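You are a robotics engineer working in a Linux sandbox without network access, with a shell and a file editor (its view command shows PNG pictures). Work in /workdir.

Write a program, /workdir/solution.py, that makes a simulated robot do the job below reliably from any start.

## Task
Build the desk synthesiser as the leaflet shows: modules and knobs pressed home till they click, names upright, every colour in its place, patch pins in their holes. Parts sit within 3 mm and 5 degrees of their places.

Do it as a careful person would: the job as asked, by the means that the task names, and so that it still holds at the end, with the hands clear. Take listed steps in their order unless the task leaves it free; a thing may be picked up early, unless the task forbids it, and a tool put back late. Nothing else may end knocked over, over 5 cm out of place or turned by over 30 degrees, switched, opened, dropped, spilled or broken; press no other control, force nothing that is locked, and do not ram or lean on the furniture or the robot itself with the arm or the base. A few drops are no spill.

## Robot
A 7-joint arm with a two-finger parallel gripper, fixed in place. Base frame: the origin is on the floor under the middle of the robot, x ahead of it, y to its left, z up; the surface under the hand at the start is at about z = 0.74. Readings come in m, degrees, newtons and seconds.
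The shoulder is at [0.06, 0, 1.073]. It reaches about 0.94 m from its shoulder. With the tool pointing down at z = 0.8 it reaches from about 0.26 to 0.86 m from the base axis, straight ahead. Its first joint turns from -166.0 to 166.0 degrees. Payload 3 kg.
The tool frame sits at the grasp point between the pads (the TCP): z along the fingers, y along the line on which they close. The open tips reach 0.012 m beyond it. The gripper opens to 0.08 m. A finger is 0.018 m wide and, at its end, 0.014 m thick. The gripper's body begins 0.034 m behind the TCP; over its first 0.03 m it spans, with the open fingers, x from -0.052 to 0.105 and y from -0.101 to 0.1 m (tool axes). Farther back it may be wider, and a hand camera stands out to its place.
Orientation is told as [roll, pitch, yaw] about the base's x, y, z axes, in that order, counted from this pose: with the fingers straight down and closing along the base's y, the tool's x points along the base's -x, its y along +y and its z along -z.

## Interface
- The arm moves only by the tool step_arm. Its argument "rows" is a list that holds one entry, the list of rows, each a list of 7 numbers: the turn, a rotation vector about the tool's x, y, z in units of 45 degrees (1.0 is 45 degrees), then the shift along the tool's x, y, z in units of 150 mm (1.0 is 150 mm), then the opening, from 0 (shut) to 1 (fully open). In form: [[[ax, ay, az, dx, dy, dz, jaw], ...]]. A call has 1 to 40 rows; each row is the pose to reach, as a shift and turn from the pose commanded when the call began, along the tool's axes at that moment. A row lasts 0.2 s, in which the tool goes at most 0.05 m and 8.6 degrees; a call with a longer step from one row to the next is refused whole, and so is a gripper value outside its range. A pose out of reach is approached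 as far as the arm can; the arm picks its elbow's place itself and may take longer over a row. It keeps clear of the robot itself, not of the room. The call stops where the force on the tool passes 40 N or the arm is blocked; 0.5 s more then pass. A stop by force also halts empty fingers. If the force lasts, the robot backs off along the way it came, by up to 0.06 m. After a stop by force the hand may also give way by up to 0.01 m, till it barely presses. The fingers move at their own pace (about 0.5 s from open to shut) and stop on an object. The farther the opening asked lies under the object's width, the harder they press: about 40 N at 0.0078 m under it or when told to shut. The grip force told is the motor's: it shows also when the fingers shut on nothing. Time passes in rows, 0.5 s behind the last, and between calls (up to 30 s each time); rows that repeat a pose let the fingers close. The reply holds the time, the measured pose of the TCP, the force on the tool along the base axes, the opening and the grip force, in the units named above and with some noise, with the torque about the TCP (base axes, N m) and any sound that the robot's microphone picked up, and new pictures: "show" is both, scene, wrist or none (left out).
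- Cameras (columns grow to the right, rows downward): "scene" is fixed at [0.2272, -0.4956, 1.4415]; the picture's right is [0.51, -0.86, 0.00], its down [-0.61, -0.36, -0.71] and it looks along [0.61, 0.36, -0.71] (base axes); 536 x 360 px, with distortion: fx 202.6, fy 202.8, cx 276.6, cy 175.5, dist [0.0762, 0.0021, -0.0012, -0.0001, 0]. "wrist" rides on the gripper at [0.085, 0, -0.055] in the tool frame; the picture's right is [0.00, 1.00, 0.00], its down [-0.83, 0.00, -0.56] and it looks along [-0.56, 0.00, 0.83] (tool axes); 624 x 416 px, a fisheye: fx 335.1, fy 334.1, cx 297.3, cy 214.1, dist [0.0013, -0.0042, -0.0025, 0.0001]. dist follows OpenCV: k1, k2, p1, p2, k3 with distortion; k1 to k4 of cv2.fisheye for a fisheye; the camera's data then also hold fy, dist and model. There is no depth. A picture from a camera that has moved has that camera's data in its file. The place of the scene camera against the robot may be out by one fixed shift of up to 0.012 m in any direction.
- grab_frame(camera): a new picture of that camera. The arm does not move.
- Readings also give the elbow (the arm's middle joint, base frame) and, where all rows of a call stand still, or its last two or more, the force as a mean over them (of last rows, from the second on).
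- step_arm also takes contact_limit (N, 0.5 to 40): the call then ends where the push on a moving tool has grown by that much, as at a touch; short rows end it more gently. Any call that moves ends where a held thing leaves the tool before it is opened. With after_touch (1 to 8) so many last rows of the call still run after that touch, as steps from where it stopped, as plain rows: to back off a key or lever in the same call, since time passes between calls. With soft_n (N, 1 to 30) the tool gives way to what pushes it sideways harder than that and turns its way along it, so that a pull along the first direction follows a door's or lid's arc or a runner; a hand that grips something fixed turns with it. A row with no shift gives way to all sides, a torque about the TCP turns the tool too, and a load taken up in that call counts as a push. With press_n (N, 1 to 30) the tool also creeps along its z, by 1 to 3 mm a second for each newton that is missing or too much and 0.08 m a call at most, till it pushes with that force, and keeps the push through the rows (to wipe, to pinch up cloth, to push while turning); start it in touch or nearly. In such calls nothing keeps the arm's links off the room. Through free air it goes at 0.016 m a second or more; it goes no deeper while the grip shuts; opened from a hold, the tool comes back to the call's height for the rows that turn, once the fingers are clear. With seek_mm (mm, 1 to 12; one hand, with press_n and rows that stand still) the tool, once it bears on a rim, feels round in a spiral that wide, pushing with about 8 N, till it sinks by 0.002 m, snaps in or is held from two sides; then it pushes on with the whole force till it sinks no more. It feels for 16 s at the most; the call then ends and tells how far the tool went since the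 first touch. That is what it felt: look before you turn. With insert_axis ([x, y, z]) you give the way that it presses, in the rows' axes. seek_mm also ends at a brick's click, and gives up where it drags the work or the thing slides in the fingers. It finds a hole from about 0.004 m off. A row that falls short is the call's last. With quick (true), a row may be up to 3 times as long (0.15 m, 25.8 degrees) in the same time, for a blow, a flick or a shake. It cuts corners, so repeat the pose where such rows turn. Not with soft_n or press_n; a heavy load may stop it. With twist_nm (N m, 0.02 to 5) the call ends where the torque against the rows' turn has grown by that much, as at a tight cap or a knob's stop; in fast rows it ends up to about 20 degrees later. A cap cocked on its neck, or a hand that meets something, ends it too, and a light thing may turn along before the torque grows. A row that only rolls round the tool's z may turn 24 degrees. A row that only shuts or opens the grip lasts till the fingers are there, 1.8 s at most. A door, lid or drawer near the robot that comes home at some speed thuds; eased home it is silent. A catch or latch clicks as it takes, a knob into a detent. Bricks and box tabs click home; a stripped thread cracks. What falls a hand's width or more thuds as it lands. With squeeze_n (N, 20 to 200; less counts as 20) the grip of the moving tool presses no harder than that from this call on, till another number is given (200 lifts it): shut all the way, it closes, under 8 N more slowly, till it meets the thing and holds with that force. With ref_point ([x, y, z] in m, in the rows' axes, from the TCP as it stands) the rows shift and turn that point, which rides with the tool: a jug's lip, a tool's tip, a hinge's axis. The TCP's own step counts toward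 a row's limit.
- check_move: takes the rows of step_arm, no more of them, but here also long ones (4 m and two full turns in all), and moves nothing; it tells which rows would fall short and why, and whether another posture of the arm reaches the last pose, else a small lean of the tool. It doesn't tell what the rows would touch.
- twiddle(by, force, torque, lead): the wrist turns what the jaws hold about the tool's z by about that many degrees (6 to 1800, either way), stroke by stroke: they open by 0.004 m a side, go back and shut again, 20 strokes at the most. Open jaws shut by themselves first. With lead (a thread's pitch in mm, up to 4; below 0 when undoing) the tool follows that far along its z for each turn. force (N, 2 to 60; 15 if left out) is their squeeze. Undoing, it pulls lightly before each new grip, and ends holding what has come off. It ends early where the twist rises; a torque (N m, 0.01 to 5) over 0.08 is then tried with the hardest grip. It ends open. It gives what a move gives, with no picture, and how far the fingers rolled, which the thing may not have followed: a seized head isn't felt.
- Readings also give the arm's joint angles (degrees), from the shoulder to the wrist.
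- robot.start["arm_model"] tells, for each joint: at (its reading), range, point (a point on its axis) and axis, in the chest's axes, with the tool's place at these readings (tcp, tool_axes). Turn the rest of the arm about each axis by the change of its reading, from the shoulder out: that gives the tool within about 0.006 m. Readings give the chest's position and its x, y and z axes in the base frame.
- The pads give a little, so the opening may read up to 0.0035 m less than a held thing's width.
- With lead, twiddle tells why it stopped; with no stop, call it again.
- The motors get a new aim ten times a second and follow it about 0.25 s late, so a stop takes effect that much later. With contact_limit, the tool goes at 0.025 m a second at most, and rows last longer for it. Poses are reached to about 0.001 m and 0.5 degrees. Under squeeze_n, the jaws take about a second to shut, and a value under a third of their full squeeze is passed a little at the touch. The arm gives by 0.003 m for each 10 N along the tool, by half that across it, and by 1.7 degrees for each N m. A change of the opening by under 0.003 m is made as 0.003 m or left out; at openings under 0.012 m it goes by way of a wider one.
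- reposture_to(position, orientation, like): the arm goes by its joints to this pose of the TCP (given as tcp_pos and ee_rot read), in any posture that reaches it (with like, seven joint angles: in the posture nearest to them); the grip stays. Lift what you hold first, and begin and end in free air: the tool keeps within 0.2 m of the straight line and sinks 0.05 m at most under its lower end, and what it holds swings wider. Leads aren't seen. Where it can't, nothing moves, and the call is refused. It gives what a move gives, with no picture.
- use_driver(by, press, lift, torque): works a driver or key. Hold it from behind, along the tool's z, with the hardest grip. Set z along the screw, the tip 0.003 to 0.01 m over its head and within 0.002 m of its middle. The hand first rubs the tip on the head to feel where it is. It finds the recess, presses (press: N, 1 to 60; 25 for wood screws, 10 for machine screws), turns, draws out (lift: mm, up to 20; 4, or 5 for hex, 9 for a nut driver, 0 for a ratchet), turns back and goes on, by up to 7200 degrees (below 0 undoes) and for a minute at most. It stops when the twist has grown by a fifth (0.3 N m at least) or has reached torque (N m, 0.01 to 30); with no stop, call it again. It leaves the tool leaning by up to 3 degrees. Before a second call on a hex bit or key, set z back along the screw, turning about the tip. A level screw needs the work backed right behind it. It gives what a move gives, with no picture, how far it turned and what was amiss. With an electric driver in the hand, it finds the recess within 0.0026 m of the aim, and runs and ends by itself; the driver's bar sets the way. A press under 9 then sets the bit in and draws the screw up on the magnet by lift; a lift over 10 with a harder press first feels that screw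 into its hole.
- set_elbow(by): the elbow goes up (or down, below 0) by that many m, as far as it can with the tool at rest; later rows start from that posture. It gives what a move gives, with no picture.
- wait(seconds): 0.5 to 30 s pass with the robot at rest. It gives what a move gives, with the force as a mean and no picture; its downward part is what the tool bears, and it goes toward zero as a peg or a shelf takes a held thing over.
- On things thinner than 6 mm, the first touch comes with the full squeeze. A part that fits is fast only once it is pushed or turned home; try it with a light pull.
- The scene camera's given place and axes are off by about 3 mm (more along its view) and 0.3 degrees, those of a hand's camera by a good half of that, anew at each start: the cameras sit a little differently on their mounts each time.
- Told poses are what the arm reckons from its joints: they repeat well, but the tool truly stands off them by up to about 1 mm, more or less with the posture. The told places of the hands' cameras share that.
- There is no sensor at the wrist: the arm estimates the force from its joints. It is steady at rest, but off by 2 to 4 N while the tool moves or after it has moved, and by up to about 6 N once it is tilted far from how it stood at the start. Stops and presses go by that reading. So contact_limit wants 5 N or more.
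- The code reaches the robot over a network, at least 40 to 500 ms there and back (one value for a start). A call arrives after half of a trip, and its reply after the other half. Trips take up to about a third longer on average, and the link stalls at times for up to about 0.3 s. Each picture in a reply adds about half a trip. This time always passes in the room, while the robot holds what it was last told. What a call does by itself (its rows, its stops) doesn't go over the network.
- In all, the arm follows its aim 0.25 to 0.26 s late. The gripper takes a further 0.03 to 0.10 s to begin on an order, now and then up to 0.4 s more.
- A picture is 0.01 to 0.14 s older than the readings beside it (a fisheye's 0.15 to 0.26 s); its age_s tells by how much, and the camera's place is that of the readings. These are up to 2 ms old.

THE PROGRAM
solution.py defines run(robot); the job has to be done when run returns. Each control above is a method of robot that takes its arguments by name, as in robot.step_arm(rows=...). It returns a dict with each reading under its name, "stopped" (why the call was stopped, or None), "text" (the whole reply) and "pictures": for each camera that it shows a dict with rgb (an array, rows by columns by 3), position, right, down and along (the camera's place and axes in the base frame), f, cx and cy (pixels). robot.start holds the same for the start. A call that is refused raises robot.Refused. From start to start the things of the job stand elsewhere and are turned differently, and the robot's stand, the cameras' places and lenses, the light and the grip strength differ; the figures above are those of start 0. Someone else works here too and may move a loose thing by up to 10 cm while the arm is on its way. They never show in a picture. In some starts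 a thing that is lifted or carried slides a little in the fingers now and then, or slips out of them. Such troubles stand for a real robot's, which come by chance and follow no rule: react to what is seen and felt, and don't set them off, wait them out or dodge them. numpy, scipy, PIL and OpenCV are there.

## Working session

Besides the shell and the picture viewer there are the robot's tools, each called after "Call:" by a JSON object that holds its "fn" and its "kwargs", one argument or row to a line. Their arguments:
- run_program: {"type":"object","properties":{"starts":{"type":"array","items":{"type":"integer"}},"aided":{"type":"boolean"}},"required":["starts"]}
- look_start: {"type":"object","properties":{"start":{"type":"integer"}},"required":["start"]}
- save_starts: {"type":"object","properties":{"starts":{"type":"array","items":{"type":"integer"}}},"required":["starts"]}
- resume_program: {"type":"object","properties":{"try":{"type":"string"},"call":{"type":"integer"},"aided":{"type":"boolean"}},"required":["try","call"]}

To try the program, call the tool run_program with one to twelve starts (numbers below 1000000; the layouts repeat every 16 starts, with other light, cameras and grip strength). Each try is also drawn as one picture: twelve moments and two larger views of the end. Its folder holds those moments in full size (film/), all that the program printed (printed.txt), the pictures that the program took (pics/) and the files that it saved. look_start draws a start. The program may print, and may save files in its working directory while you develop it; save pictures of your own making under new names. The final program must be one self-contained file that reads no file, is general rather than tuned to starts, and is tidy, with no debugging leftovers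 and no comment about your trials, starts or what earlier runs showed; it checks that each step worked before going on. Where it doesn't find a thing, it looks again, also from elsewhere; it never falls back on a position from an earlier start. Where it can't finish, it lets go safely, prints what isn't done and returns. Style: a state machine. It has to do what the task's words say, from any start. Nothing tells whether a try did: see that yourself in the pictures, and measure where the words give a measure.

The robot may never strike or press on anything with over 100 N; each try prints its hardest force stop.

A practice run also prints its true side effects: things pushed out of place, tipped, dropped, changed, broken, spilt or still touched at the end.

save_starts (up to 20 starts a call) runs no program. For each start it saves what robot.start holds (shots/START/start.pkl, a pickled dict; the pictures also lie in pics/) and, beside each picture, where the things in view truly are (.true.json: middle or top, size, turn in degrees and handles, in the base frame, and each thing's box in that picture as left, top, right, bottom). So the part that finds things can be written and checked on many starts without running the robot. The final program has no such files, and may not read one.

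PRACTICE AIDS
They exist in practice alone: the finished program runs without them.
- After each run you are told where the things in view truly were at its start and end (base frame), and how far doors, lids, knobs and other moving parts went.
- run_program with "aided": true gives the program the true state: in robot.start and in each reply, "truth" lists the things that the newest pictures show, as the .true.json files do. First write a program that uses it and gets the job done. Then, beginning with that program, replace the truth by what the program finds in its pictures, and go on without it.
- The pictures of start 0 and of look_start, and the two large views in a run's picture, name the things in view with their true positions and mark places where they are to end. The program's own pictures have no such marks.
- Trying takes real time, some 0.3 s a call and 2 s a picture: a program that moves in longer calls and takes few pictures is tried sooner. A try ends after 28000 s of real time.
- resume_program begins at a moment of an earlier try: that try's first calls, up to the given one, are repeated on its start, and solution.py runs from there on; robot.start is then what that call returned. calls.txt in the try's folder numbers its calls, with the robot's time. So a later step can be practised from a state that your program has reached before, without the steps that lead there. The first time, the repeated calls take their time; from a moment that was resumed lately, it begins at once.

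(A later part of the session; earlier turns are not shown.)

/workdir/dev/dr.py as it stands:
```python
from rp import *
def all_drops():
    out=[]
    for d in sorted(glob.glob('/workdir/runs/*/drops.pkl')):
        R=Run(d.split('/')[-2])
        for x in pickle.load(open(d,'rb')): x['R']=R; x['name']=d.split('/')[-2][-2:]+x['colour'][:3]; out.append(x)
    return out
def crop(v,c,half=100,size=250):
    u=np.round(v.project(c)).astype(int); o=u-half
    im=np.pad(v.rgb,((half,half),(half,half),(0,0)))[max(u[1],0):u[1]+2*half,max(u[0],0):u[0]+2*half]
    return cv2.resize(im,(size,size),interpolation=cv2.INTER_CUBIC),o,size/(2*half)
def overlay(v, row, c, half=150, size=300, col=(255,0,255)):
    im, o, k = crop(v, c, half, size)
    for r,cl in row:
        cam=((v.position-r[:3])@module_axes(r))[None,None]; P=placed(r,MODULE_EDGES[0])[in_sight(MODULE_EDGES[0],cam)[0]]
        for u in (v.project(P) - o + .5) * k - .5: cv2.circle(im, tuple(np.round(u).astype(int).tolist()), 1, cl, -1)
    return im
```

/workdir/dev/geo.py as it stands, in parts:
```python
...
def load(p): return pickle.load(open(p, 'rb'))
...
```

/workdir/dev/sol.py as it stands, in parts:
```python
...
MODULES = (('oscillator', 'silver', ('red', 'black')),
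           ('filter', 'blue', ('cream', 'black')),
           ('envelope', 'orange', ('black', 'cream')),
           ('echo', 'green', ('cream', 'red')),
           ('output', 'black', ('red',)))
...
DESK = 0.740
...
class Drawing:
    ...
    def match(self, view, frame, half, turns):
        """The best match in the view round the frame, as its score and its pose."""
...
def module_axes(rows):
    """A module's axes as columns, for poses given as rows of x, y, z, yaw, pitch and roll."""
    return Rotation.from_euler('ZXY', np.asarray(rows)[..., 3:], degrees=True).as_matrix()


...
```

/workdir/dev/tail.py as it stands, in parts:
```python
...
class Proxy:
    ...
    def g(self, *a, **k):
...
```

View /workdir/v/a.png

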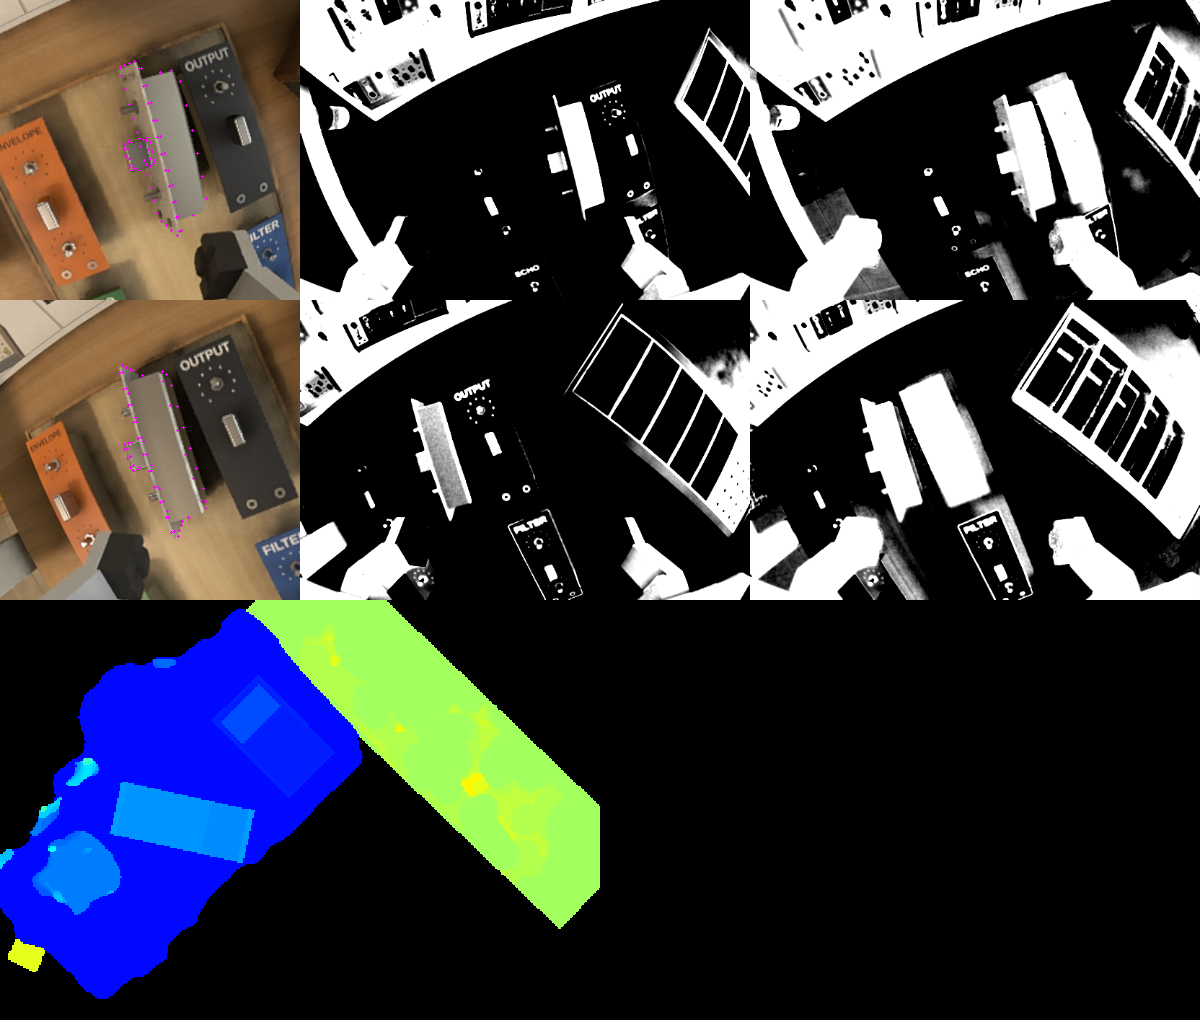

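```bash
cd /workdir/dev && cat > fs.py <<'E'
"""Set of stereo pairs with fallen modules (row = true pose) or none in reach (row = None)."""
from dr import *
import re
def pair_after(L,i):
    pics=[]
    for l in L[i+1:]:
        if not l.startswith(' '): break
        m=re.match(r'    #(\d+) (\w+)',l)
        if m and 'PIC' in l: pics.append(int(m[1]))
        elif m and m[2]=='set_' and pics: pics.pop()
    return pics[-2:]
def build():
    S=[]; GT=pickle.load(open('gt6.pkl','rb'))
    for x in all_drops():
        R=x['R']; ns=[n for n in R.pics if x['calls'][0]<=n<=x['calls'][1]]; g=GT[x['name']]
        S.append(dict(name=x['name']+'a',run=R.d.split('/')[-2],pics=ns[:2],colour=x['colour'],row=g,at=np.append(x['at'][0][:2],DESK),fitted=x['fitted']))
        S.append(dict(name=x['name']+'b',run=R.d.split('/')[-2],pics=ns[2:4],colour=x['colour'],row=g,at=g[:3]+(.04,-.03,0),fitted=x['fitted']))
    COL={n:c for n,c,_ in MODULES}
    for d in sorted(glob.glob('/workdir/runs/0[23]*/')):
        if not os.path.exists(d+'state.pkl') or d.split('/')[-2]<'023': continue
        L=open(d+'log.txt').read().split('\n'); run=d.split('/')[-2]
        for i,l in enumerate(L):
            m=re.match(r'after_slip \[(\w+) module',l)
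            if m:
                nxt=[x for x in L[i:] if x.startswith('  part')][:2]
                print(run,m[1],pair_after(L,i),*[x[7:] for x in nxt],sep=' | ')
    return S
if __name__=='__main__':
    S=build(); pickle.dump(S,open('/tmp/fs0.pkl','wb')); print(len(S))
    print([(s['name'],int(1000*np.linalg.norm((s['at']-s['row'][:3])[:2])),int(np.degrees(np.arccos(module_axes(s['row'])[2,2])))) for s in S[::2]])
E
python fs.py
```

```text
023_start80 | filter | [60, 61] | blue module [0.3628 0.3884 0.7666] ax[-0.43  0.89 -0.12] q0.62 f0 slant 83 yaw 26 | blue module [0.3649 0.3865 0.767 ] ax[-0.41  0.9  -0.12] q0.57 f0 slant 83 yaw 25
023_start82 | output | [111, 112] | black module [0.3538 0.5067 0.772 ] ax[-0. -0. -1.] q0.68 f0 slant 0 yaw 42 | black module [0.3537 0.5075 0.773 ] ax[-0. -0. -1.] q0.66 f0 slant 0 yaw 43
023_start82 | output | [122, 123] | black module [0.3522 0.5093 0.7727] ax[-0. -0. -1.] q0.68 f0 slant 0 yaw 45 | black module [0.3527 0.5093 0.7729] ax[-0. -0. -1.] q0.68 f0 slant 0 yaw 45
024_start93 | output | [110, 111] | black module [0.4045 0.5774 0.7736] ax[-0. -0. -1.] q0.69 f0 slant 0 yaw 49 | black module [0.4042 0.5775 0.7737] ax[-0. -0. -1.] q0.69 f0 slant 0 yaw 48
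024_start95 | oscillator | [58, 59] | silver module [0.6924 0.1955 0.7727] ax[-0. -0. -1.] q0.72 f0 slant 0 yaw 2 | silver module [0.6918 0.1958 0.774 ] ax[-0. -0. -1.] q0.72 f0 slant 0 yaw 2
025_start103 | echo | [97, 98] | green module [0.0742 0.5979 0.7733] ax[-0. -0. -1.] q0.73 f0 slant 0 yaw 18 | green module [0.0748 0.5982 0.7724] ax[-0. -0. -1.] q0.73 f0 slant 0 yaw 18
029_start114 | envelope | [77, 78] | orange module [0.2475 0.6209 0.7752] ax[-0. -0. -1.] q0.74 f0 slant 0 yaw 42 | orange module [0.2476 0.6209 0.7742] ax[-0. -0. -1.] q0.74 f0 slant 0 yaw 43
029_start116 | envelope | [79, 80] | orange module [0.2627 0.7153 0.7766] ax[-0. -0. -1.] q0.71 f0 slant 0 yaw 45 | orange module [0.2631 0.7151 0.7746] ax[-0. -0. -1.] q0.73 f0 slant 0 yaw 45
029_start118 | echo | [99, 100] | green module [0.1537 0.5154 0.7719] ax[-0. -0. -1.] q0.72 f0 slant 0 yaw -3 | green module [0.1543 0.5155 0.7725] ax[-0. -0. -1.] q0.72 f0 slant 0 yaw -3
029_start118 | output | [126, 127] | black module [0.3146 0.5548 0.7724] ax[-0. -0. -1.] q0.72 f0 slant 0 yaw 45 | black module [0.3152 0.5545 0.7706] ax[-0. -0. -1.] q0.73 f0 slant 0 yaw 45
030_start133 | output | [105, 106] | black module [0.3736 0.5448 0.7733] ax[-0. -0. -1.] q0.71 f0 slant 0 yaw 47 | black module [0.3736 0.5447 0.7735] ax[-0. -0. -1.] q0.71 f0 slant 0 yaw 47
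031_start148 | echo | [96, 97] | green module [0.1616 0.5699 0.774 ] ax[-0. -0. -1.] q0.74 f0 slant 0 yaw 104 | green module [0.1615 0.57   0.774 ] ax[-0. -0. -1.] q0.75 f0 slant 0 yaw 104
032_start152 | oscillator | [42, 43] | silver module [0.4773 0.7586 0.7852] ax[ 0.1   0.1  -0.99] q0.53 f0 slant 8 yaw 136 | silver module [0.4884 0.7703 0.7807] ax[ 0.02 -0.24 -0.97] q0.57 f0 slant 14 yaw 137
032_start158 | echo | [88, 89] | green module [0.3771 0.4216 0.772 ] ax[-0.43  0.87 -0.23] q0.59 f0 slant 77 yaw 26 | green module [0.376  0.4228 0.7711] ax[-0.42  0.88 -0.23] q0.69 f0 slant 76 yaw 26
032_start160 | oscillator | [57, 58] | silver module [0.3113 0.5437 0.775 ] ax[-0. -0. -1.] q0.72 f0 slant 0 yaw 35 | silver module [0.3109 0.5433 0.7752] ax[-0. -0. -1.] q0.72 f0 slant 0 yaw 35
48
[('48oraa', 62, 0), ('48grea', 47, 2), ('48blaa', 17, 1), ('49blua', 86, 5), ('49grea', 72, 0), ('49blaa', 1, 0), ('50oraa', 51, 83), ('50grea', 91, 135), ('50blaa', 3, 12), ('51blua', 35, 62), ('51oraa', 20, 13), ('52oraa', 67, 30), ('52blaa', 58, 0), ('53sila', 74, 37), ('53oraa', 77, 83), ('53grea', 33, 20), ('53blaa', 28, 0), ('55oraa', 2, 11), ('56sila', 109, 77), ('56blua', 74, 33), ('56oraa', 85, 40), ('56grea', 1, 13), ('57blua', 9, 3), ('57blaa', 49, 0)]
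```

```bash
cd /workdir; wc -l src/*.py; ls dev | head -80; ls runs | tail -15
```

```text
   148 src/10_base.py
   242 src/20_arm.py
   313 src/30_view.py
   404 src/35_parts.py
   305 src/40_room.py
   307 src/45_plan.py
   274 src/48_hand.py
   399 src/50_job.py
  2392 total
__pycache__
a.py
build.sh
cal.pkl
cc005.pkl
data.py
dev_chart.py
dr.py
drop_tail.py
ds.py
e1.py
e2.py
e3.py
e4.py
ed.py
el_tail.py
fs.py
geo.py
gt6.pkl
ins.py
keep018.py
kin.py
lg.sh
lib0.py
m1.py
m2.py
m6.py
m7.py
mis_tail.py
mkres.py
mont.py
parts.pkl
rp.py
sol.py
stops.sh
t1.py
t2.py
t3.py
t4.py
t5.py
t6.py
t_bias.py
t_bore.py
t_cal.py
t_cal2.py
t_case.py
t_chart.py
t_chart2.py
t_chart3.py
t_cmd.py
t_col.py
t_edge.py
t_f.py
t_f2.py
t_f3.py
t_f4.py
t_f5.py
t_ins.py
t_joint.py
t_kind.py
t_kind2.py
t_link.py
t_m10.py
t_m11.py
t_m6a.py
t_m6b.py
t_m6c.py
t_m7.py
t_m8.py
t_m9.py
t_mod.py
t_or.py
t_p1.py
t_p64.py
t_p64b.py
t_p64c.py
t_parts.py
t_pin.py
t_plan.py
t_reach.py
031_start146
031_start147
031_start148
032_start149
032_start150
032_start151
032_start152
032_start153
032_start154
032_start155
032_start156
032_start157
032_start158
032_start159
032_start160
```

```bash
cd /workdir; cat src/35_parts.py
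```

```text
def panel_colour(views, case):
    """The log colour of the patch panel between its holes."""
    points = spread(case.row, HOLES[[0, 1, 2, 4, 5, 6, 8, 9, 10]] + (0.011, -0.011))
    colours = [sample(view.log, view.project(points[view.sees(points)])) for view in views
               if view.sees(points).any()]
    colours = np.concatenate(colours)
    unclipped = colours[colours.max(1) < np.log(250)]
    return np.median(unclipped if len(unclipped) > 5 else colours, 0)


# --------------------------------------------------------------------------------- the parts

def depth_below(kind, rise):
    """How far a knob or a pin's head reaches below its centre when its axis rises by this sine."""
    return np.abs(rise) * LENGTH[kind] / 2 + np.sqrt(np.maximum(1 - rise ** 2, 0)) * RADIUS[kind]


@dataclass(eq=False)
class Part:
    """A knob or a pin's head, with its axis toward the end that goes in."""
    kind: str
    colour: str
    centre: np.ndarray
    axis: np.ndarray
    quality: float = 0.0
    way_known: bool = False
    failures: int = 0

    @property
    def frame(self):
        """The frame at the centre that has its x along the part."""
        return Frame(*self.centre, float(bearing(self.axis)))

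    @property
    def standing(self):
        return abs(self.axis[2]) > 0.9

    @property
    def upright(self):
        return bool(self.standing and self.axis[2] < 0)

    @property
    def foot(self):
        return self.centre[2] - depth_below(self.kind, self.axis[2])

    @property
    def crown(self):
        """The middle of the end that is pressed."""
        return self.centre - LENGTH[self.kind] / 2 * self.axis

    def overlaps(self, other):
        return other.kind != 'module' and np.linalg.norm(self.centre - other.centre) < 0.0095

    def sits_like(self, other):
        return ((self.kind, self.colour) == (other.kind, other.colour) and self.axis @ other.axis > 0.99
                and np.linalg.norm(self.centre - other.centre) < 0.003)

    def bulk(self):
        """Points on the part's outside, enough to keep it clear of other things."""
        tip = TIP_LENGTH if self.kind == 'pin' else 0.0
        ends = self.centre + np.outer((-LENGTH[self.kind] / 2, LENGTH[self.kind] / 2 + tip), self.axis)
        return np.concatenate([ends + step for step in RADIUS[self.kind] * np.vstack([np.eye(3), -np.eye(3)])])

    def slabs(self):
        """The part as flat tops: pairs of a height and points that span the top."""
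        pieces = [(0.0, RADIUS[self.kind], LENGTH[self.kind])]
        if self.kind == 'pin':
            pieces.append(((LENGTH['pin'] + TIP_LENGTH) / 2, TIP_RADIUS, TIP_LENGTH))
        middle, rise, run = self.centre[2], self.axis[2], np.linalg.norm(self.axis[:2])
        if self.standing:
            return [(middle + rise * along + length / 2, self.centre + radius * heading(np.arange(0, 360, 22.5)))
                    for along, radius, length in pieces]
        return [(middle + rise * along + abs(rise) * length / 2 + radius,
                 self.frame.box((length / 2, radius), run * along)) for along, radius, length in pieces]


@dataclass(eq=False)
class Module(Part):
    """The middle of a module's panel, with the axis out of its back and the way to its name."""
    name: np.ndarray = None

    @property
    def axes(self):
        return np.column_stack([np.cross(self.axis, self.name), self.name, -self.axis])

    @property
    def row(self):
        return np.append(self.centre, Rotation.from_matrix(self.axes).as_euler('ZXY', degrees=True))

    @property
    def frame(self):
        return Frame(*self.centre, float(bearing(self.name)))

    @property
    def slant(self):
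        return math.degrees(math.acos(np.clip(-self.axis[2], -1, 1)))

    @property
    def standing(self):
        return self.slant < 20.0

    @property
    def foot(self):
        return self.bulk()[:, 2].min()

    @property
    def crown(self):
        return self.centre - TAB_HEIGHT * self.axis

    def overlaps(self, other):
        return other.kind == 'module' and np.linalg.norm(self.centre - other.centre) < 0.027

    def sits_like(self, other):
        return super().sits_like(other) and self.name @ other.name > 0.99

    def bulk(self):
        return self.centre + MODULE_EDGES[0] @ self.axes.T

    def slabs(self):
        boxes = [self.centre + lattice(*corners.T) @ self.axes.T for corners in MODULE_BOXES]
        return [(corners[:, 2].max(), corners) for corners in boxes]

    def levelled(self):
        """The module set level about the middle of its tab."""
        return replace(self, centre=self.centre - TAB_HEIGHT / 2 * (self.axis + UP), axis=-UP,
                       name=heading(self.frame.yaw))


# ---------------------------------------------------------------------------- seeing modules

def module_seeds(views, colour):
    """Rough poses of panels of this colour, with scores, the best first."""
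    step = 0.004
    shape = Drawing(MODULE_HALF + 0.012, step, (-0.6,))
    shape.box(0, 0, MODULE_HALF, (1.0,))
    seeds = []
    for view in views:
        frame = Frame(*view.on_level(view.middle - (0, 30), BOARD + MODULE_HEIGHT), 0.0)
        plan, seen = view.plan(view.tint(colour), frame, (0.45, 0.45), step)
        x, y = plan_axes((0.45, 0.45), step)
        scores = []
        for yaw in range(0, 180, 10):
            kernel = np.pad(shape.image[..., 0], ((4, 4), (14, 14)))
            middle = (np.array(kernel.shape[::-1]) - 1) / 2
            kernel = cv2.warpAffine(kernel, cv2.getRotationMatrix2D(tuple(middle), -yaw, 1.0),
                                    kernel.shape[::-1])
            scores.append(cv2.filter2D(plan * seen, -1, kernel / kernel[kernel > 0].sum()))
        best = np.max(scores, 0)
        for row, column in peaks(best, 0.3, 15):
            yaw = 10.0 * np.argmax([score[row, column] for score in scores])
            seeds.append((float(best[row, column]), Frame(*frame.at(x[column], y[row]), yaw)))
    return sorted(seeds, key=lambda item: -item[0])


def peaks(image, least, size):
    return np.argwhere((image > least) & (image == ndimage.maximum_filter(image, size)))


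def box_edges(boxes, steps):
    """Points along the boxes' edges, the normals of the two faces that meet there, and the boxes' numbers."""
    rows = []
    for number, (corners, step) in enumerate(zip(boxes, steps)):
        for axis, ends in itertools.product(range(3), itertools.product((0, 1), repeat=2)):
            others = [other for other in range(3) if other != axis]
            faces = np.eye(3)[others] * (2 * np.array(ends)[:, None] - 1)
            stations = np.linspace(*corners[:, axis], 2 * round(np.ptp(corners[:, axis]) / step) + 1)[1::2]
            rows += [(np.insert(corners[ends, others], axis, along), *faces, number) for along in stations]
    return [np.array(column) for column in zip(*rows)]


MODULE_EDGES = box_edges(MODULE_BOXES, (0.012, 0.018, 0.008))
PANEL_POINTS = np.concatenate([lattice((-0.017, 0.017), np.linspace(-0.045, 0.045, 5), 0.0),
                               lattice((-0.018, 0.0, 0.018), (-0.061, 0.061), (0.0, -0.002))])
BODY_POINTS = np.concatenate([lattice((-0.0195, 0.0195), (-0.044, 0.0, 0.044), (-0.021, -0.01)),
                              lattice((-0.012, 0.012), (-0.044, 0.0, 0.044), -0.0273)])
BODY_NORMALS = np.where(BODY_POINTS[:, 2:] < -0.027, UP, (1.0, 0.0, 0.0))
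CORE_POINTS = lattice((-0.015, 0.015), (-0.046, 0.0, 0.046), (-0.023, -0.004))


def module_axes(rows):
    """A module's axes as columns, for poses given as rows of x, y, z, yaw, pitch and roll."""
    return Rotation.from_euler('ZXY', np.asarray(rows)[..., 3:], degrees=True).as_matrix()


def placed(rows, points):
    """Points of a module's frame in the room, for each of these poses."""
    return np.asarray(rows)[..., None, :3] + points @ np.swapaxes(module_axes(rows), -1, -2)


def in_sight(points, cameras):
    """Whether neither the panel nor the body hides these points; all in the module's frame."""
    walls = MODULE_BOXES[:2, :, None, None] + np.array([2e-4, -2e-4])[:, None, None, None]
    crossings = (walls - points) / (cameras - points)
    enter, leave = crossings.min(1).max(-1), crossings.max(1).min(-1)
    return ~((enter < leave) & (leave > 0)).any(0)


def surface_score(views, rows, points, normals, colour):
    """How well what shows of these points of a module has the colour."""
    axes, places = module_axes(rows), placed(rows, points)
    total, shown = 0.0, len(views) / 3
    for view in views:
        cameras = (view.position - rows[:, None, :3]) @ axes
        weights = in_sight(points, cameras) * view.sees(places) * np.abs((unit(cameras - points) * normals).sum(-1))
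        total = total + (weights * sample(view.tint(colour), view.project(places))).sum(1)
        shown = shown + weights.sum(1)
    return total / shown


def module_score(views, colour, rows, slack):
    """Rates these poses of a module by its edges, its panel's colour and its grey body."""
    points, first, second, boxes = MODULE_EDGES
    axes, edges = module_axes(rows), placed(rows, points)
    scores = []
    for view in views:
        cameras = (view.position - rows[:, None, :3]) @ axes
        rays = unit(cameras - points)
        faces = sum((rays * normal).sum(-1) > 0 for normal in (first, second)) * in_sight(points, cameras)
        normals = unit(np.cross(rays, np.cross(first, second)))
        normals *= np.sign((normals * (first + second)).sum(-1, keepdims=True))
        outward, turned = (0.002 + slack) * normals, axes.transpose(0, 2, 1)
        rim = (faces == 1) & (boxes < 2) & in_sight(points + outward - 0.1 * rays, cameras)
        spilt = (rim * sample(view.tint(colour), view.project(edges + outward @ turned))).sum(1) / (rim.sum(1) + 1)
        sharp = edge_score([view], edges, normals @ turned, slack, np.array([0.0, 1.0, 0.3])[faces])
        scores.append(0.55 * sharp - 0.15 * spilt + 0.2 * tint_score([view], placed(rows, CORE_POINTS), colour, 'grey'))
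    score = np.mean(scores, 0) + 0.25 * surface_score(views, rows, PANEL_POINTS, UP, colour)
    if colour not in ('silver', 'black'):
        score -= 0.18 * surface_score(views, rows, BODY_POINTS, BODY_NORMALS, colour)
    return score - 0.03 * ramp(-axes[:, 2, 2], 0.0, 0.4)


def fit_module(views, colour, seeds, play):
    """The module of this colour that best explains the views within play of one of these poses."""
    def score(rows, slack):
        slant = np.hypot(rows[:, 4], 0.5 * wrap(rows[:, 5]))
        return module_score(views, colour, rows, slack) - 0.015 * ramp(slant, 0.0, 3.0)

    row, quality = climb(score, seeds, play * np.array([1, 1, 0.8, 800, 500, 1000]), slack=play / 2, rounds=12)
    lead, axes = name_lead(views, row), module_axes(row)
    module = Module('module', colour, row[:3], -axes[:, 2], quality, abs(lead) > 0.3,
                    name=math.copysign(1, lead) * axes[:, 1])
    return module.levelled() if abs(row[4]) < 1.5 and module.slant < 4.0 else module


def fallen_seeds(views, colour, frame, reach, case):
    """Rough poses, at any angle, of a module of this colour within reach of the frame; the best first."""
    step, random = 0.004, np.random.default_rng(0)
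    corner = np.array([frame.x - reach - 0.08, frame.y - reach - 0.08, DESK - 0.02])
    shape = np.int32(np.array([2 * reach + 0.16, 2 * reach + 0.16, 0.17]) / step)
    cells = corner + step * lattice(*map(np.arange, shape))
    panel, solid, count = 0.0, 0.0, 0
    for view in views:
        tint, seen = view.tint(colour), view.sees(cells)
        both = cv2.GaussianBlur(np.dstack([tint, np.maximum(tint, view.tint('grey'))]), (0, 0), 3)
        both = sample(both, view.project(cells)).T * seen
        panel, solid, count = panel + both[0], solid + both[1], count + seen
    panel, solid = (total / np.maximum(count, max(2, len(views) - 2)) for total in (panel, solid))
    odds = solid ** 6 * np.sqrt(ndimage.gaussian_filter(panel.reshape(shape), 3)).ravel() + 1e-12
    odds *= (frame.covers(cells, reach) & (cells[:, 2] < DESK + 0.105)
             & (cells[:, 2] > np.where(case.covers(cells, CASE_HALF + 0.005), PATCH_PANEL, DESK + 0.015)))
    shell = np.concatenate([lattice((-0.033, 0.033), (-0.04, 0.04), (-0.022, 0.002)),
                            lattice((-0.012, 0.012), (-0.075, 0.075), (-0.02, 0.0))])

    def share(volume, points):
        indices = np.moveaxis(np.int32((points - corner) / step + 0.5), -1, 0)
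        return volume[np.ravel_multi_index(indices, shape, mode='clip')].mean(1)

    def promise(rows):
        core, around = placed(rows, CORE_POINTS), placed(rows, shell)
        return (share(panel, placed(rows, PANEL_POINTS)) - 0.5 * share(panel, around)
                + share(solid, core) - 0.7 * share(solid, around) - (core[..., 2].min(1) < DESK - 0.002))

    seeds = cells[random.choice(len(cells), 240000, p=odds / odds.sum())]
    seeds = np.hstack([seeds, random.normal(0, (400, 15, 85), seeds.shape)])
    seeds = seeds[np.argsort(-np.concatenate([promise(rows) for rows in np.split(seeds, 48)]))[:40000]]
    families = np.column_stack([seeds[:, :2] // 0.05, np.abs(wrap(seeds[:, 5])) // 55]) @ (1000, 10, 1)
    firsts = np.concatenate([np.flatnonzero(families == family)[:70] for family in np.unique(families)])
    seeds = seeds[np.sort(firsts)[:3000]]
    return seeds[np.argsort(-module_score(views, colour, seeds, 0.003))]


def name_lead(views, row):
    """Above 0 where the name lies at the +y end of a module in this pose, else below 0."""
    strip = lattice(np.linspace(-0.005, 0.005, 21), np.linspace(0.053, 0.059, 7), 0.0)
    facing = [view for view in views if unit(view.position - row[:3]) @ module_axes(row)[:, 2] > 0.35]
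    busy = []
    for end in (1, -1):
        points = placed(row, end * strip)
        busy.append(np.mean([sample(view.log, view.project(points)).mean(1).std() + 0.01
                             for view in facing if view.sees(points).all()] or [np.nan]))
    return float(np.nan_to_num(np.log(busy[0] / busy[1])))


# --------------------------------------------------------------------- seeing knobs and pins

KINDS = {'red': ('knob', 'pin'), 'black': ('knob',), 'cream': ('knob',),
         'yellow': ('pin',), 'green': ('pin',)}


def cylinder_edges(view, centres, axes, radius, length):
    """A cylinder's outline and near rim as the view has them: points and outward normals."""
    toward = unit(view.position - centres)[:, None]
    axes = axes[:, None] * np.where((axes[:, None] * toward).sum(-1, keepdims=True) < 0, -1, 1)
    facing = (axes * toward).sum(-1, keepdims=True)
    side = unit(np.cross(axes, toward))
    front, along = np.cross(side, axes), np.cross(side, toward) * -1
    arc = np.radians([15, 45, 75, 105, 135, 165])[:, None]
    points, normals = [], []
    for sign in (-1, 1):
        stations = length * np.linspace(-0.35, 0.35, 4)[:, None]
        points.append(stations * axes + sign * radius * side)
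        normals.append(np.repeat(sign * side, len(stations), 1))
    for end, half in ((1, 1), (-1, -1), (1, -1)):
        points.append(end * length / 2 * axes + (radius - 0.0003) * (np.cos(arc) * side - half * np.sin(arc) * front))
        normals.append(unit(np.cos(arc) * facing * side + half * np.sin(arc) * along))
    return centres[:, None] + np.concatenate(points, 1), np.concatenate(normals, 1)


def cylinder_score(views, kind, colour, rows, slack):
    """Rates rows of x, y, z, yaw and rise as poses of a part of this kind and colour."""
    centres, axes = rows[:, :3], heading(rows[:, 3], rows[:, 4])
    scores = []
    for view in views:
        points, normals = cylinder_edges(view, centres, axes, RADIUS[kind], LENGTH[kind])
        rim, outward = points[:, :20], normals[:, :20] * (0.0015 + slack)
        inner = np.concatenate([rim - outward, (rim + centres[:, None])[:, ::2] / 2], 1)
        tint = tint_score([view], inner, colour) - 0.8 * tint_score([view], rim + outward, colour)
        weights = np.where(np.arange(points.shape[1]) < 20, 1.0, 0.5)
        scores.append(0.65 * edge_score([view], points, normals, slack, weights) + 0.35 * tint)
    return np.mean(scores, 0)


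def fit_part(views, colour, seed, ground):
    """The knob or pin of this colour that best explains the views near the seed."""
    def fit(kind, starts, scale):
        def score(rows, slack):
            slope = np.minimum(np.abs(rows[:, 4]), np.abs(90 - rows[:, 4]))
            gap = np.abs(rows[:, 2] - depth_below(kind, np.sin(np.radians(rows[:, 4]))) - ground)
            return cylinder_score(views, kind, colour, rows, slack) - 0.001 * slope - 0.03 * ramp(gap, 0.002, 0.008)

        row, quality = climb(score, starts, scale, slack=0.001, count=100)
        return Part(kind, colour, row[:3], heading(row[3], row[4]), quality)

    def with_tip(part):
        return part.quality + (0.5 * abs(tip_lead(views, part)) if part.kind == 'pin' else 0.1)

    seeds = [seed, views[0].on_level(views[0].project(seed), ground + 0.008)]
    on_end = [(*point, 0, 90) for point in seeds]
    on_side = [(*point, yaw, 0) for point in seeds for yaw in range(0, 180, 15)]
    standing = [fit(kind, on_end, (0.003, 0.003, 0.005, 0, 0)) for kind in KINDS[colour]]
    lying = [fit(kind, on_side, (0.003, 0.003, 0.005, 15, 12)) for kind in KINDS[colour]]
    best = max(standing + lying, key=lambda part: part.quality)
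    return best if best in standing else max(lying, key=with_tip)


def part_seeds(views, frame, half):
    """Colours and rough places of the small blobs on which the views agree."""
    step = 0.002
    x, y = plan_axes(half, step)
    levels = DESK + np.array([0.008, 0.016, 0.026, 0.038, 0.052])
    colours = list(KINDS)
    blobs = []
    for z in levels:
        total, count = 0.0, 0
        for view in views:
            image = np.dstack([view.tint(colour) for colour in colours])
            plan, seen = view.plan(image, replace(frame, z=z), half, step)
            seen = cv2.erode(seen.astype(np.uint8), np.ones((9, 9)))[..., None]
            blob = cv2.GaussianBlur(plan, (0, 0), 2.0) - 1.2 * cv2.GaussianBlur(plan, (0, 0), 8.0)
            total, count = total + seen * np.log(np.maximum(blob, 0.02)), count + seen
        blobs.append(np.exp(total / np.maximum(count, 1)) * (count >= min(2, len(views))))
    blobs = np.array(blobs)
    return [(colour, frame.at(x[column], y[row], levels[blobs[:, row, column, k].argmax()]))
            for k, colour in enumerate(colours) for row, column in peaks(blobs[..., k].max(0), 0.15, 7)]


def tip_lead(views, part):
    """Above 0 where a brass tip shows at the end that the axis points to, else below 0."""
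    leads = []
    for end in (1, -1):
        stations = end * (LENGTH['pin'] / 2 + np.linspace(0.002, 0.010, 5))[:, None] * part.axis
        scores = []
        for view in views:
            side = unit(np.cross(part.axis, view.position - part.centre))
            normals = np.repeat([side, -side], len(stations), 0)
            points = part.centre + np.tile(stations, (2, 1)) + TIP_RADIUS * normals
            shifted = points + np.linspace(-0.0012, 0.0012, 7)[:, None, None] * side
            scores.append(edge_score([view], shifted, normals, 0.0).max())
        leads.append(np.mean(scores))
    return leads[0] - leads[1]


def bore_darkness(view, part, end):
    """How much darker the middle of a knob's end is than its rim; None if it is turned away."""
    face, normal = part.centre + end * LENGTH['knob'] / 2 * part.axis, end * part.axis
    if normal @ unit(view.position - face) < 0.4 or not view.sees(face[None])[0]:
        return None
    first = unit(np.cross(normal, (0.3, 0.5, 0.8)))
    ring = heading(np.arange(0, 360, 30))[:, :2] @ np.array([first, np.cross(normal, first)])
    middle, rim = (np.median(sample(view.log, view.project(face + radius * ring)).mean(1))
                   for radius in (0.0012, 0.0052))
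    return float(rim - middle)
```

```bash
cd /workdir; cat src/40_room.py
```

```text
# ---------------------------------------------------------------------------------- the room

AREA = Frame(0.45, 0.10, DESK, 0.0)
AREA_HALF = np.array([0.70, 0.95])
WARY_HEIGHT = DESK + 0.125


def texture_agreement(views, greys, z, step):
    """For each cell of the area, how well the views agree on its texture at the height z, and how many."""
    x, y = plan_axes(AREA_HALF, step)
    total, squares, count = np.zeros((3, len(y), len(x)), np.float32)
    for view, grey in zip(views, greys):
        height = view.position[2] - DESK
        aim = (view.on_level(view.middle - (0, 30), DESK) + view.position)[:2] / 2 - AREA.row[:2]
        columns, rows = (np.flatnonzero(np.abs(axis - at) < 1.1 * height) for axis, at in zip((x, y), aim))
        if min(len(columns), len(rows)) < 9 or z > DESK + 0.65 * height:
            continue
        window = np.s_[rows[0]:rows[-1] + 1, columns[0]:columns[-1] + 1]
        pixels = view.project(lattice(AREA.y + y[rows], AREA.x + x[columns], z)[:, [1, 0, 2]])
        pixels = pixels.reshape(len(rows), len(columns), 2)
        plan = sample(grey, pixels)
        plan -= cv2.blur(plan, (7, 7))
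        seen = cv2.erode(sample(view.clear, pixels, cv2.INTER_NEAREST), np.ones((7, 7)))
        plan *= seen / np.sqrt(cv2.blur(plan * plan, (7, 7)) + 1e-5)
        total[window] += plan
        squares[window] += plan * plan
        count[window] += seen
    return cv2.blur((total ** 2 - squares) / (count * (count - 1) + 5), (7, 7)), count


def sweep_levels(views, step):
    """Stereo on level planes: for each cell, the best agreement, its number of views and its height."""
    greys = [cv2.GaussianBlur(view.log.mean(2), (0, 0), 0.35 * step * view.focal[0] / (view.position[2] - DESK))
             for view in views]
    best = [-np.inf]
    for z in DESK + np.append(np.arange(-0.06, 0.14, 0.005), np.arange(0.14, 0.32, 0.01)):
        agreement, count = texture_agreement(views, greys, z, step)
        best = np.where(agreement > best[0], [agreement, count, np.full(count.shape, z)], best)
    return best


def area_points(heights, step):
    x, y = plan_axes(AREA_HALF, step)
    return np.dstack(np.broadcast_arrays(*np.meshgrid(AREA.x + x, AREA.y + y), heights))


def colour_spread(views, points, known):
    """How far the views differ on these points' colours, once their exposures agree on the known ones."""
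    seen = np.array([view.sees(points) for view in views])[..., None]
    colours = np.array([sample(view.log, view.project(points)) for view in views])
    count = np.maximum(seen.sum(0), 1)
    for _ in range(3):
        colours = (colours - (colours * seen).sum(0) / np.float32(count)) * seen
        colours -= (colours[:, known].sum(1) / (seen[:, known].sum(1) + 50))[:, None, None].astype(np.float32) * seen
    return np.sqrt((colours ** 2).sum(0) / np.maximum(count - 1, 1)).mean(-1)


def disc(cells):
    return cv2.getStructuringElement(cv2.MORPH_ELLIPSE, (2 * cells + 1,) * 2)


def cells_of(points, step):
    """Column and row, with fractions, of these points in a map of the area."""
    return (np.asarray(points)[..., :2] - AREA.row[:2] + step * np.round(AREA_HALF / step)) / step


def look_up(image, points, step):
    cells = np.clip(np.rint(cells_of(points, step)).astype(int), 0, np.array(image.shape[1::-1]) - 1)
    return image[cells[..., 1], cells[..., 0]]


def fill(image, points, step, value):
    hull = cv2.convexHull(np.rint(16 * cells_of(points, step)).astype(np.int32))
    cv2.fillConvexPoly(image, hull, value, shift=4)


def flat_stretches(cells, level):
    """Those of the cells that make up wide stretches of one level."""
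    even = cv2.morphologyEx(np.float32(level), cv2.MORPH_GRADIENT, disc(2)) < 0.012
    labels, _ = ndimage.label(cells & even)
    wide = [label for label in np.flatnonzero(np.bincount(labels.ravel()) >= 200)
            if label and level[labels == label].std() < 0.006]
    return cells & (cv2.dilate(np.uint8(np.isin(labels, wide)), disc(4)) > 0)


def hull_of(cells):
    return cv2.fillConvexPoly(cells.copy(), cv2.convexHull(cv2.findNonZero(cells)), 1) > 0


def box_round(cells, long, beyond):
    """The least rectangle round the cells, drawn out at both ends if it is at least so long."""
    middle, sides, turn = cv2.minAreaRect(cv2.findNonZero(cells))
    sides = tuple(side + 2 * beyond * (side == max(*sides, long)) for side in sides)
    return cv2.fillConvexPoly(cells.copy(), np.int32(cv2.boxPoints((middle, sides, turn))), 1) > 0


class Room:
    """What is known of the desk, the furniture round it and the things on it."""

    COARSE = 0.004

    def __init__(self):
        shape = [len(axis) for axis in plan_axes(AREA_HALF, self.COARSE)][::-1]
        self.desk = np.ones(shape, np.uint8)
        self.unknown = np.zeros(shape, bool)
        self.furniture = np.full(shape, DESK, np.float32)
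        self.case = None
        self.tray = None
        self.loose = []
        self.fitted = []
        self.berths = []

    def chart(self, views):
        """Finds the desk top and what stands higher round it; ground beside and behind it counts as unknown."""
        agreement, witnesses, level = sweep_levels(views, self.COARSE)
        sure = agreement > 0.25
        bare, desk = (cv2.morphologyEx(np.uint8(sure & (level > DESK - 0.012) & (level < DESK + rise)),
                                       cv2.MORPH_OPEN, disc(2)) for rise in (0.012, 0.056))
        for _, corners in self.ground_tops():
            fill(bare, corners, self.COARSE, 1)
        labels, _ = ndimage.label(cv2.morphologyEx(desk | bare, cv2.MORPH_CLOSE, disc(12)))
        desk = ndimage.binary_fill_holes(labels == look_up(labels, self.case.at(), self.COARSE))
        self.desk = cv2.morphologyEx(np.uint8(desk), cv2.MORPH_OPEN, disc(8))
        points = area_points(level, self.COARSE)
        self.unknown = ~np.any([look_up(self.desk, outward * points, self.COARSE) for outward in (1.0, 1.2, 1.5)], 0)
        high = sure & (level > DESK + 0.02)
        high &= (colour_spread(views, points, bare > 0) < 0.2) | flat_stretches(high & (self.desk == 0), level)
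        high &= (self.desk == 0) | (witnesses >= 5) | (level < DESK + 0.12)
        labels, _ = ndimage.label(cv2.morphologyEx(np.uint8(high), cv2.MORPH_OPEN, disc(1)))
        high &= (labels > 0) & (np.bincount(labels.ravel())[labels] >= 40)
        heights = cv2.medianBlur(np.float32(np.where(high, level, DESK)), 3)
        heights = cv2.morphologyEx(heights, cv2.MORPH_CLOSE, disc(10))
        self.furniture = np.where(cv2.morphologyEx(bare, cv2.MORPH_CLOSE, disc(12)), np.float32(DESK), heights)
        self.fill_out_tops()
        for part in self.loose:
            self.clear_round(part)

    def fill_out_tops(self):
        """Squares out the flat tops beside the desk, whose plain stretches and far ends go unseen."""
        tall = self.furniture > DESK + 0.06
        labels, count = ndimage.label(cv2.dilate(np.uint8(tall), disc(20)))
        for label in range(1, count + 1):
            thing = tall & (labels == label)
            height = np.median(self.furniture[thing])
            top = cv2.morphologyEx(np.uint8(thing & (np.abs(self.furniture - height) < 0.012)), cv2.MORPH_OPEN, disc(1))
            if top.any():
                whole = hull_of(top)
                whole &= (self.desk == 0) | (self.desk[whole].mean() < 0.25)
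                whole |= box_round(top, 0.25 / self.COARSE, 0.12 / self.COARSE) & ~hull_of(self.desk)
                self.furniture[whole] = np.maximum(self.furniture[whole], height)

    def shun(self, place):
        """Takes the unknown ground round a place where the hand has met something for furniture."""
        near = np.linalg.norm(area_points(DESK, self.COARSE)[..., :2] - place[:2], axis=-1) < 0.2
        self.furniture[near & self.unknown & (self.furniture < WARY_HEIGHT)] = WARY_HEIGHT

    def clear_round(self, part):
        """Takes a part off the chart, on which it would pass for furniture."""
        half = MODULE_HALF[::-1] + 0.045 if part.kind == 'module' else (0.02, 0.02)
        round_part = np.zeros_like(self.desk)
        fill(round_part, part.frame.box(half), self.COARSE, 1)
        self.furniture[(round_part > 0) & (self.furniture < part.centre[2] + 0.035)] = DESK

    def take(self, part):
        """Takes a lifted part off the list, and remembers where a module has lain well."""
        self.loose.remove(part)
        if part.kind == 'module' and part.slant < 8.0 and part.foot < RIM + 0.002:
            self.berths.append(part.levelled())

    def on_desk(self, points, beyond):
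        """Whether the points lie on the desk once it is widened by this much, or narrowed below 0."""
        change = cv2.dilate if beyond > 0 else cv2.erode
        return look_up(change(self.desk, disc(round(abs(beyond) / self.COARSE))), points, self.COARSE) > 0

    def ground_tops(self):
        tops = []
        if self.case:
            tops += [(MODULE_PANEL, self.case.box((0.116, CASE_HALF[1]), -0.052)),
                     (PATCH_PANEL, self.case.box(CASE_HALF))]
            tops += [(DESK + 0.044, self.case.box((0.006, CASE_HALF[1] + 0.001), x)) for x in (-0.174, 0.174)]
        if self.tray:
            middle = TRAY_HALF - RIM_WIDTH / 2
            tops += [(BOARD, self.tray.box(TRAY_HALF)), (BLOCK, self.tray.box(BLOCK_HALF, 0, BLOCK_Y))]
            for side in (-1, 1):
                tops += [(RIM, self.tray.box((RIM_WIDTH / 2, TRAY_HALF[1]), side * middle[0])),
                         (RIM, self.tray.box((TRAY_HALF[0], RIM_WIDTH / 2), 0, side * middle[1]))]
        return tops

    def tops(self, without=None):
        parts = [part for part in self.loose if part is not without]
        parts += [seat.part(self.case) for seat in self.fitted]
        return self.ground_tops() + [slab for part in parts for slab in part.slabs()]

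    def ground_under(self, point):
        """The height of the desk, tray or case at this point."""
        return max([DESK] + [z for z, corners in self.ground_tops() if cv2.pointPolygonTest(
            np.float32(corners[:, :2]), (float(point[0]), float(point[1])), False) >= 0])

    def inside_case(self, points):
        """Whether the points lie well inside the case, other than in its open bays."""
        x, y = self.case.local(points).T
        filled = [seat.x for seat in self.fitted]
        hollow = np.any([(np.abs(x - bay) < 0.028) & (np.abs(y) < 0.068) for bay in BAYS if bay not in filled], 0)
        return self.case.covers(points, CASE_HALF - 0.006) & (points[:, 2] < PATCH_PANEL - 0.007) & ~hollow

    def hole_at(self, point):
        """Whether the block or the patch panel has a hole under this point."""
        return any(np.linalg.norm(frame.local(point) - holes, axis=1).min() < 0.003
                   for frame, holes in ((self.tray, BLOCK_HOLES), (self.case, HOLES)))

    def block_homes(self, pin):
        """The pin as it would stand in each of the block's free holes."""
        homes = [replace(pin, centre=self.tray.at(*hole, BLOCK + LENGTH['pin'] / 2), axis=-UP) for hole in BLOCK_HOLES]
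        return [home for home in homes if all(np.linalg.norm(home.centre - part.centre) > 0.025 for part in self.loose)]


def prism(corners, spans, step):
    """Points along a line in the tool's x and z, drawn out over these spans of its y."""
    corners = np.array(corners)
    edge = np.concatenate([np.linspace(a, b, 1 + math.ceil(np.linalg.norm(b - a) / step))
                           for a, b in zip(corners, corners[1:])])
    across = np.concatenate([np.linspace(a, b, 1 + math.ceil(abs(b - a) / step)) for a, b in spans])
    return np.array([(x, y, z) for x, z in edge for y in across])


def finger_points(opening, width):
    """Points of the pads and of the fingers above them, all the way from opening in to width."""
    def both(inner, outer):
        return [(side * (width / 2 + inner), side * (opening / 2 + outer)) for side in (-1, 1)]

    pads = prism([(-0.009, -0.008), (-0.009, 0.012), (0.009, 0.012), (0.009, -0.008)], both(0.0, 0.014), 0.002)
    shanks = [prism([(-0.010, top), (-0.010, end), (0.010, end), (0.010, top)], both(0.004, outer), 0.004)
              for top, end, outer in ((-0.018, -0.011, 0.020), (-0.034, -0.018, 0.027))]
    return pads, np.concatenate(shanks)


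def lowest_edges(axes):
    """For each turn of the tool, the way from the TCP to the middle of the fingertips' lowest edge."""
    return 0.012 * axes[:, :, 2] - 0.009 * np.sign(axes[:, 2, :1].round(1)) * axes[:, :, 0]


FINGERTIPS = lattice(0.0, np.linspace(-0.05, 0.05, 9), 0.012)
BODY = np.concatenate([
    prism([(-0.030, -0.075), (-0.020, -0.034), (0.020, -0.034), (0.030, -0.075)], [(-0.102, 0.102)], 0.008),
    prism([(-0.052, -0.083), (-0.052, -0.047), (-0.025, -0.047)], [(-0.014, 0.014)], 0.007),
    prism([(0.030, -0.090), (0.080, -0.068), (0.097, -0.051), (0.116, -0.071)], [(-0.014, 0.014)], 0.007)])
FLANGE = np.concatenate([
    prism([(-0.030, -0.10), (0.030, -0.10)], [(-0.102, 0.102)], 0.015),
    prism([(-0.055, -0.19), (-0.055, -0.11), (0.055, -0.11), (0.055, -0.19)], [(-0.07, 0.07)], 0.02)])
HAND = np.concatenate([FINGERTIPS, BODY[::7], FLANGE])


class Relief:
    """A height map of the room, to tell how low the hand may go."""

    FINE = 0.001

    def __init__(self, room, without=None):
        size = [len(axis) for axis in plan_axes(AREA_HALF, self.FINE)]
        self.heights = cv2.resize(room.furniture, size, interpolation=cv2.INTER_NEAREST)
        for z, corners in sorted(room.tops(without), key=lambda top: top[0]):
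            fill(self.heights, corners, self.FINE, float(z))
        self.unknown = room.unknown
        self.widened = {}

    def height(self, points, margin):
        """The highest thing within the margin of each point."""
        step = self.FINE if margin < 0.005 else Room.COARSE
        if margin not in self.widened:
            heights = self.heights if margin < 0.005 else cv2.dilate(self.heights, np.ones((5, 5)))[::4, ::4]
            self.widened[margin] = cv2.dilate(heights, disc(int(margin / step)))
        return look_up(self.widened[margin], points, step)

    def floor(self, places, axes, points, margin):
        """For each tool pose, the height of the tool at which one of these points would touch."""
        lows = []
        for first in range(0, len(places), 200):
            offsets = points @ axes[first:first + 200].transpose(0, 2, 1)
            lows.append((self.height(places[first:first + 200, None] + offsets, margin) - offsets[..., 2]).max(1))
        return np.concatenate(lows)

    def lowest(self, places, axes, opening, width, margin):
        """The least height of the tool that keeps the hand clear, the pads by this margin."""
        pads, shanks = finger_points(opening, width)
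        return np.max([self.floor(places, axes, pads, margin) + 0.0007,
                       self.floor(places, axes, shanks, 0.002) + 0.002,
                       self.floor(places, axes, BODY, 0.005) + 0.002,
                       self.floor(places, axes, FLANGE, 0.008) + 0.01], 0)

    def doubt(self, places, axes):
        """For each tool pose, the share of the hand that is low over unknown ground."""
        points = places[:, None] + HAND @ axes.transpose(0, 2, 1)
        return ((points[..., 2] < DESK + 0.23) & look_up(self.unknown, points, Room.COARSE)).mean(1)

    def wary_floor(self, places, axes):
        """Like floor, for the whole hand, if the unknown ground were all furniture."""
        offsets = HAND @ axes.transpose(0, 2, 1)
        unknown = look_up(self.unknown, places[:, None] + offsets, Room.COARSE)
        return (np.where(unknown, WARY_HEIGHT, DESK) - offsets[..., 2]).max(1)

    def headroom(self, links):
        """For each posture's links, how far the wrist and the forearm stay over everything."""
        return (links[..., 2] - LINK_RADIUS - self.height(links, 0.048)).min(1)
```

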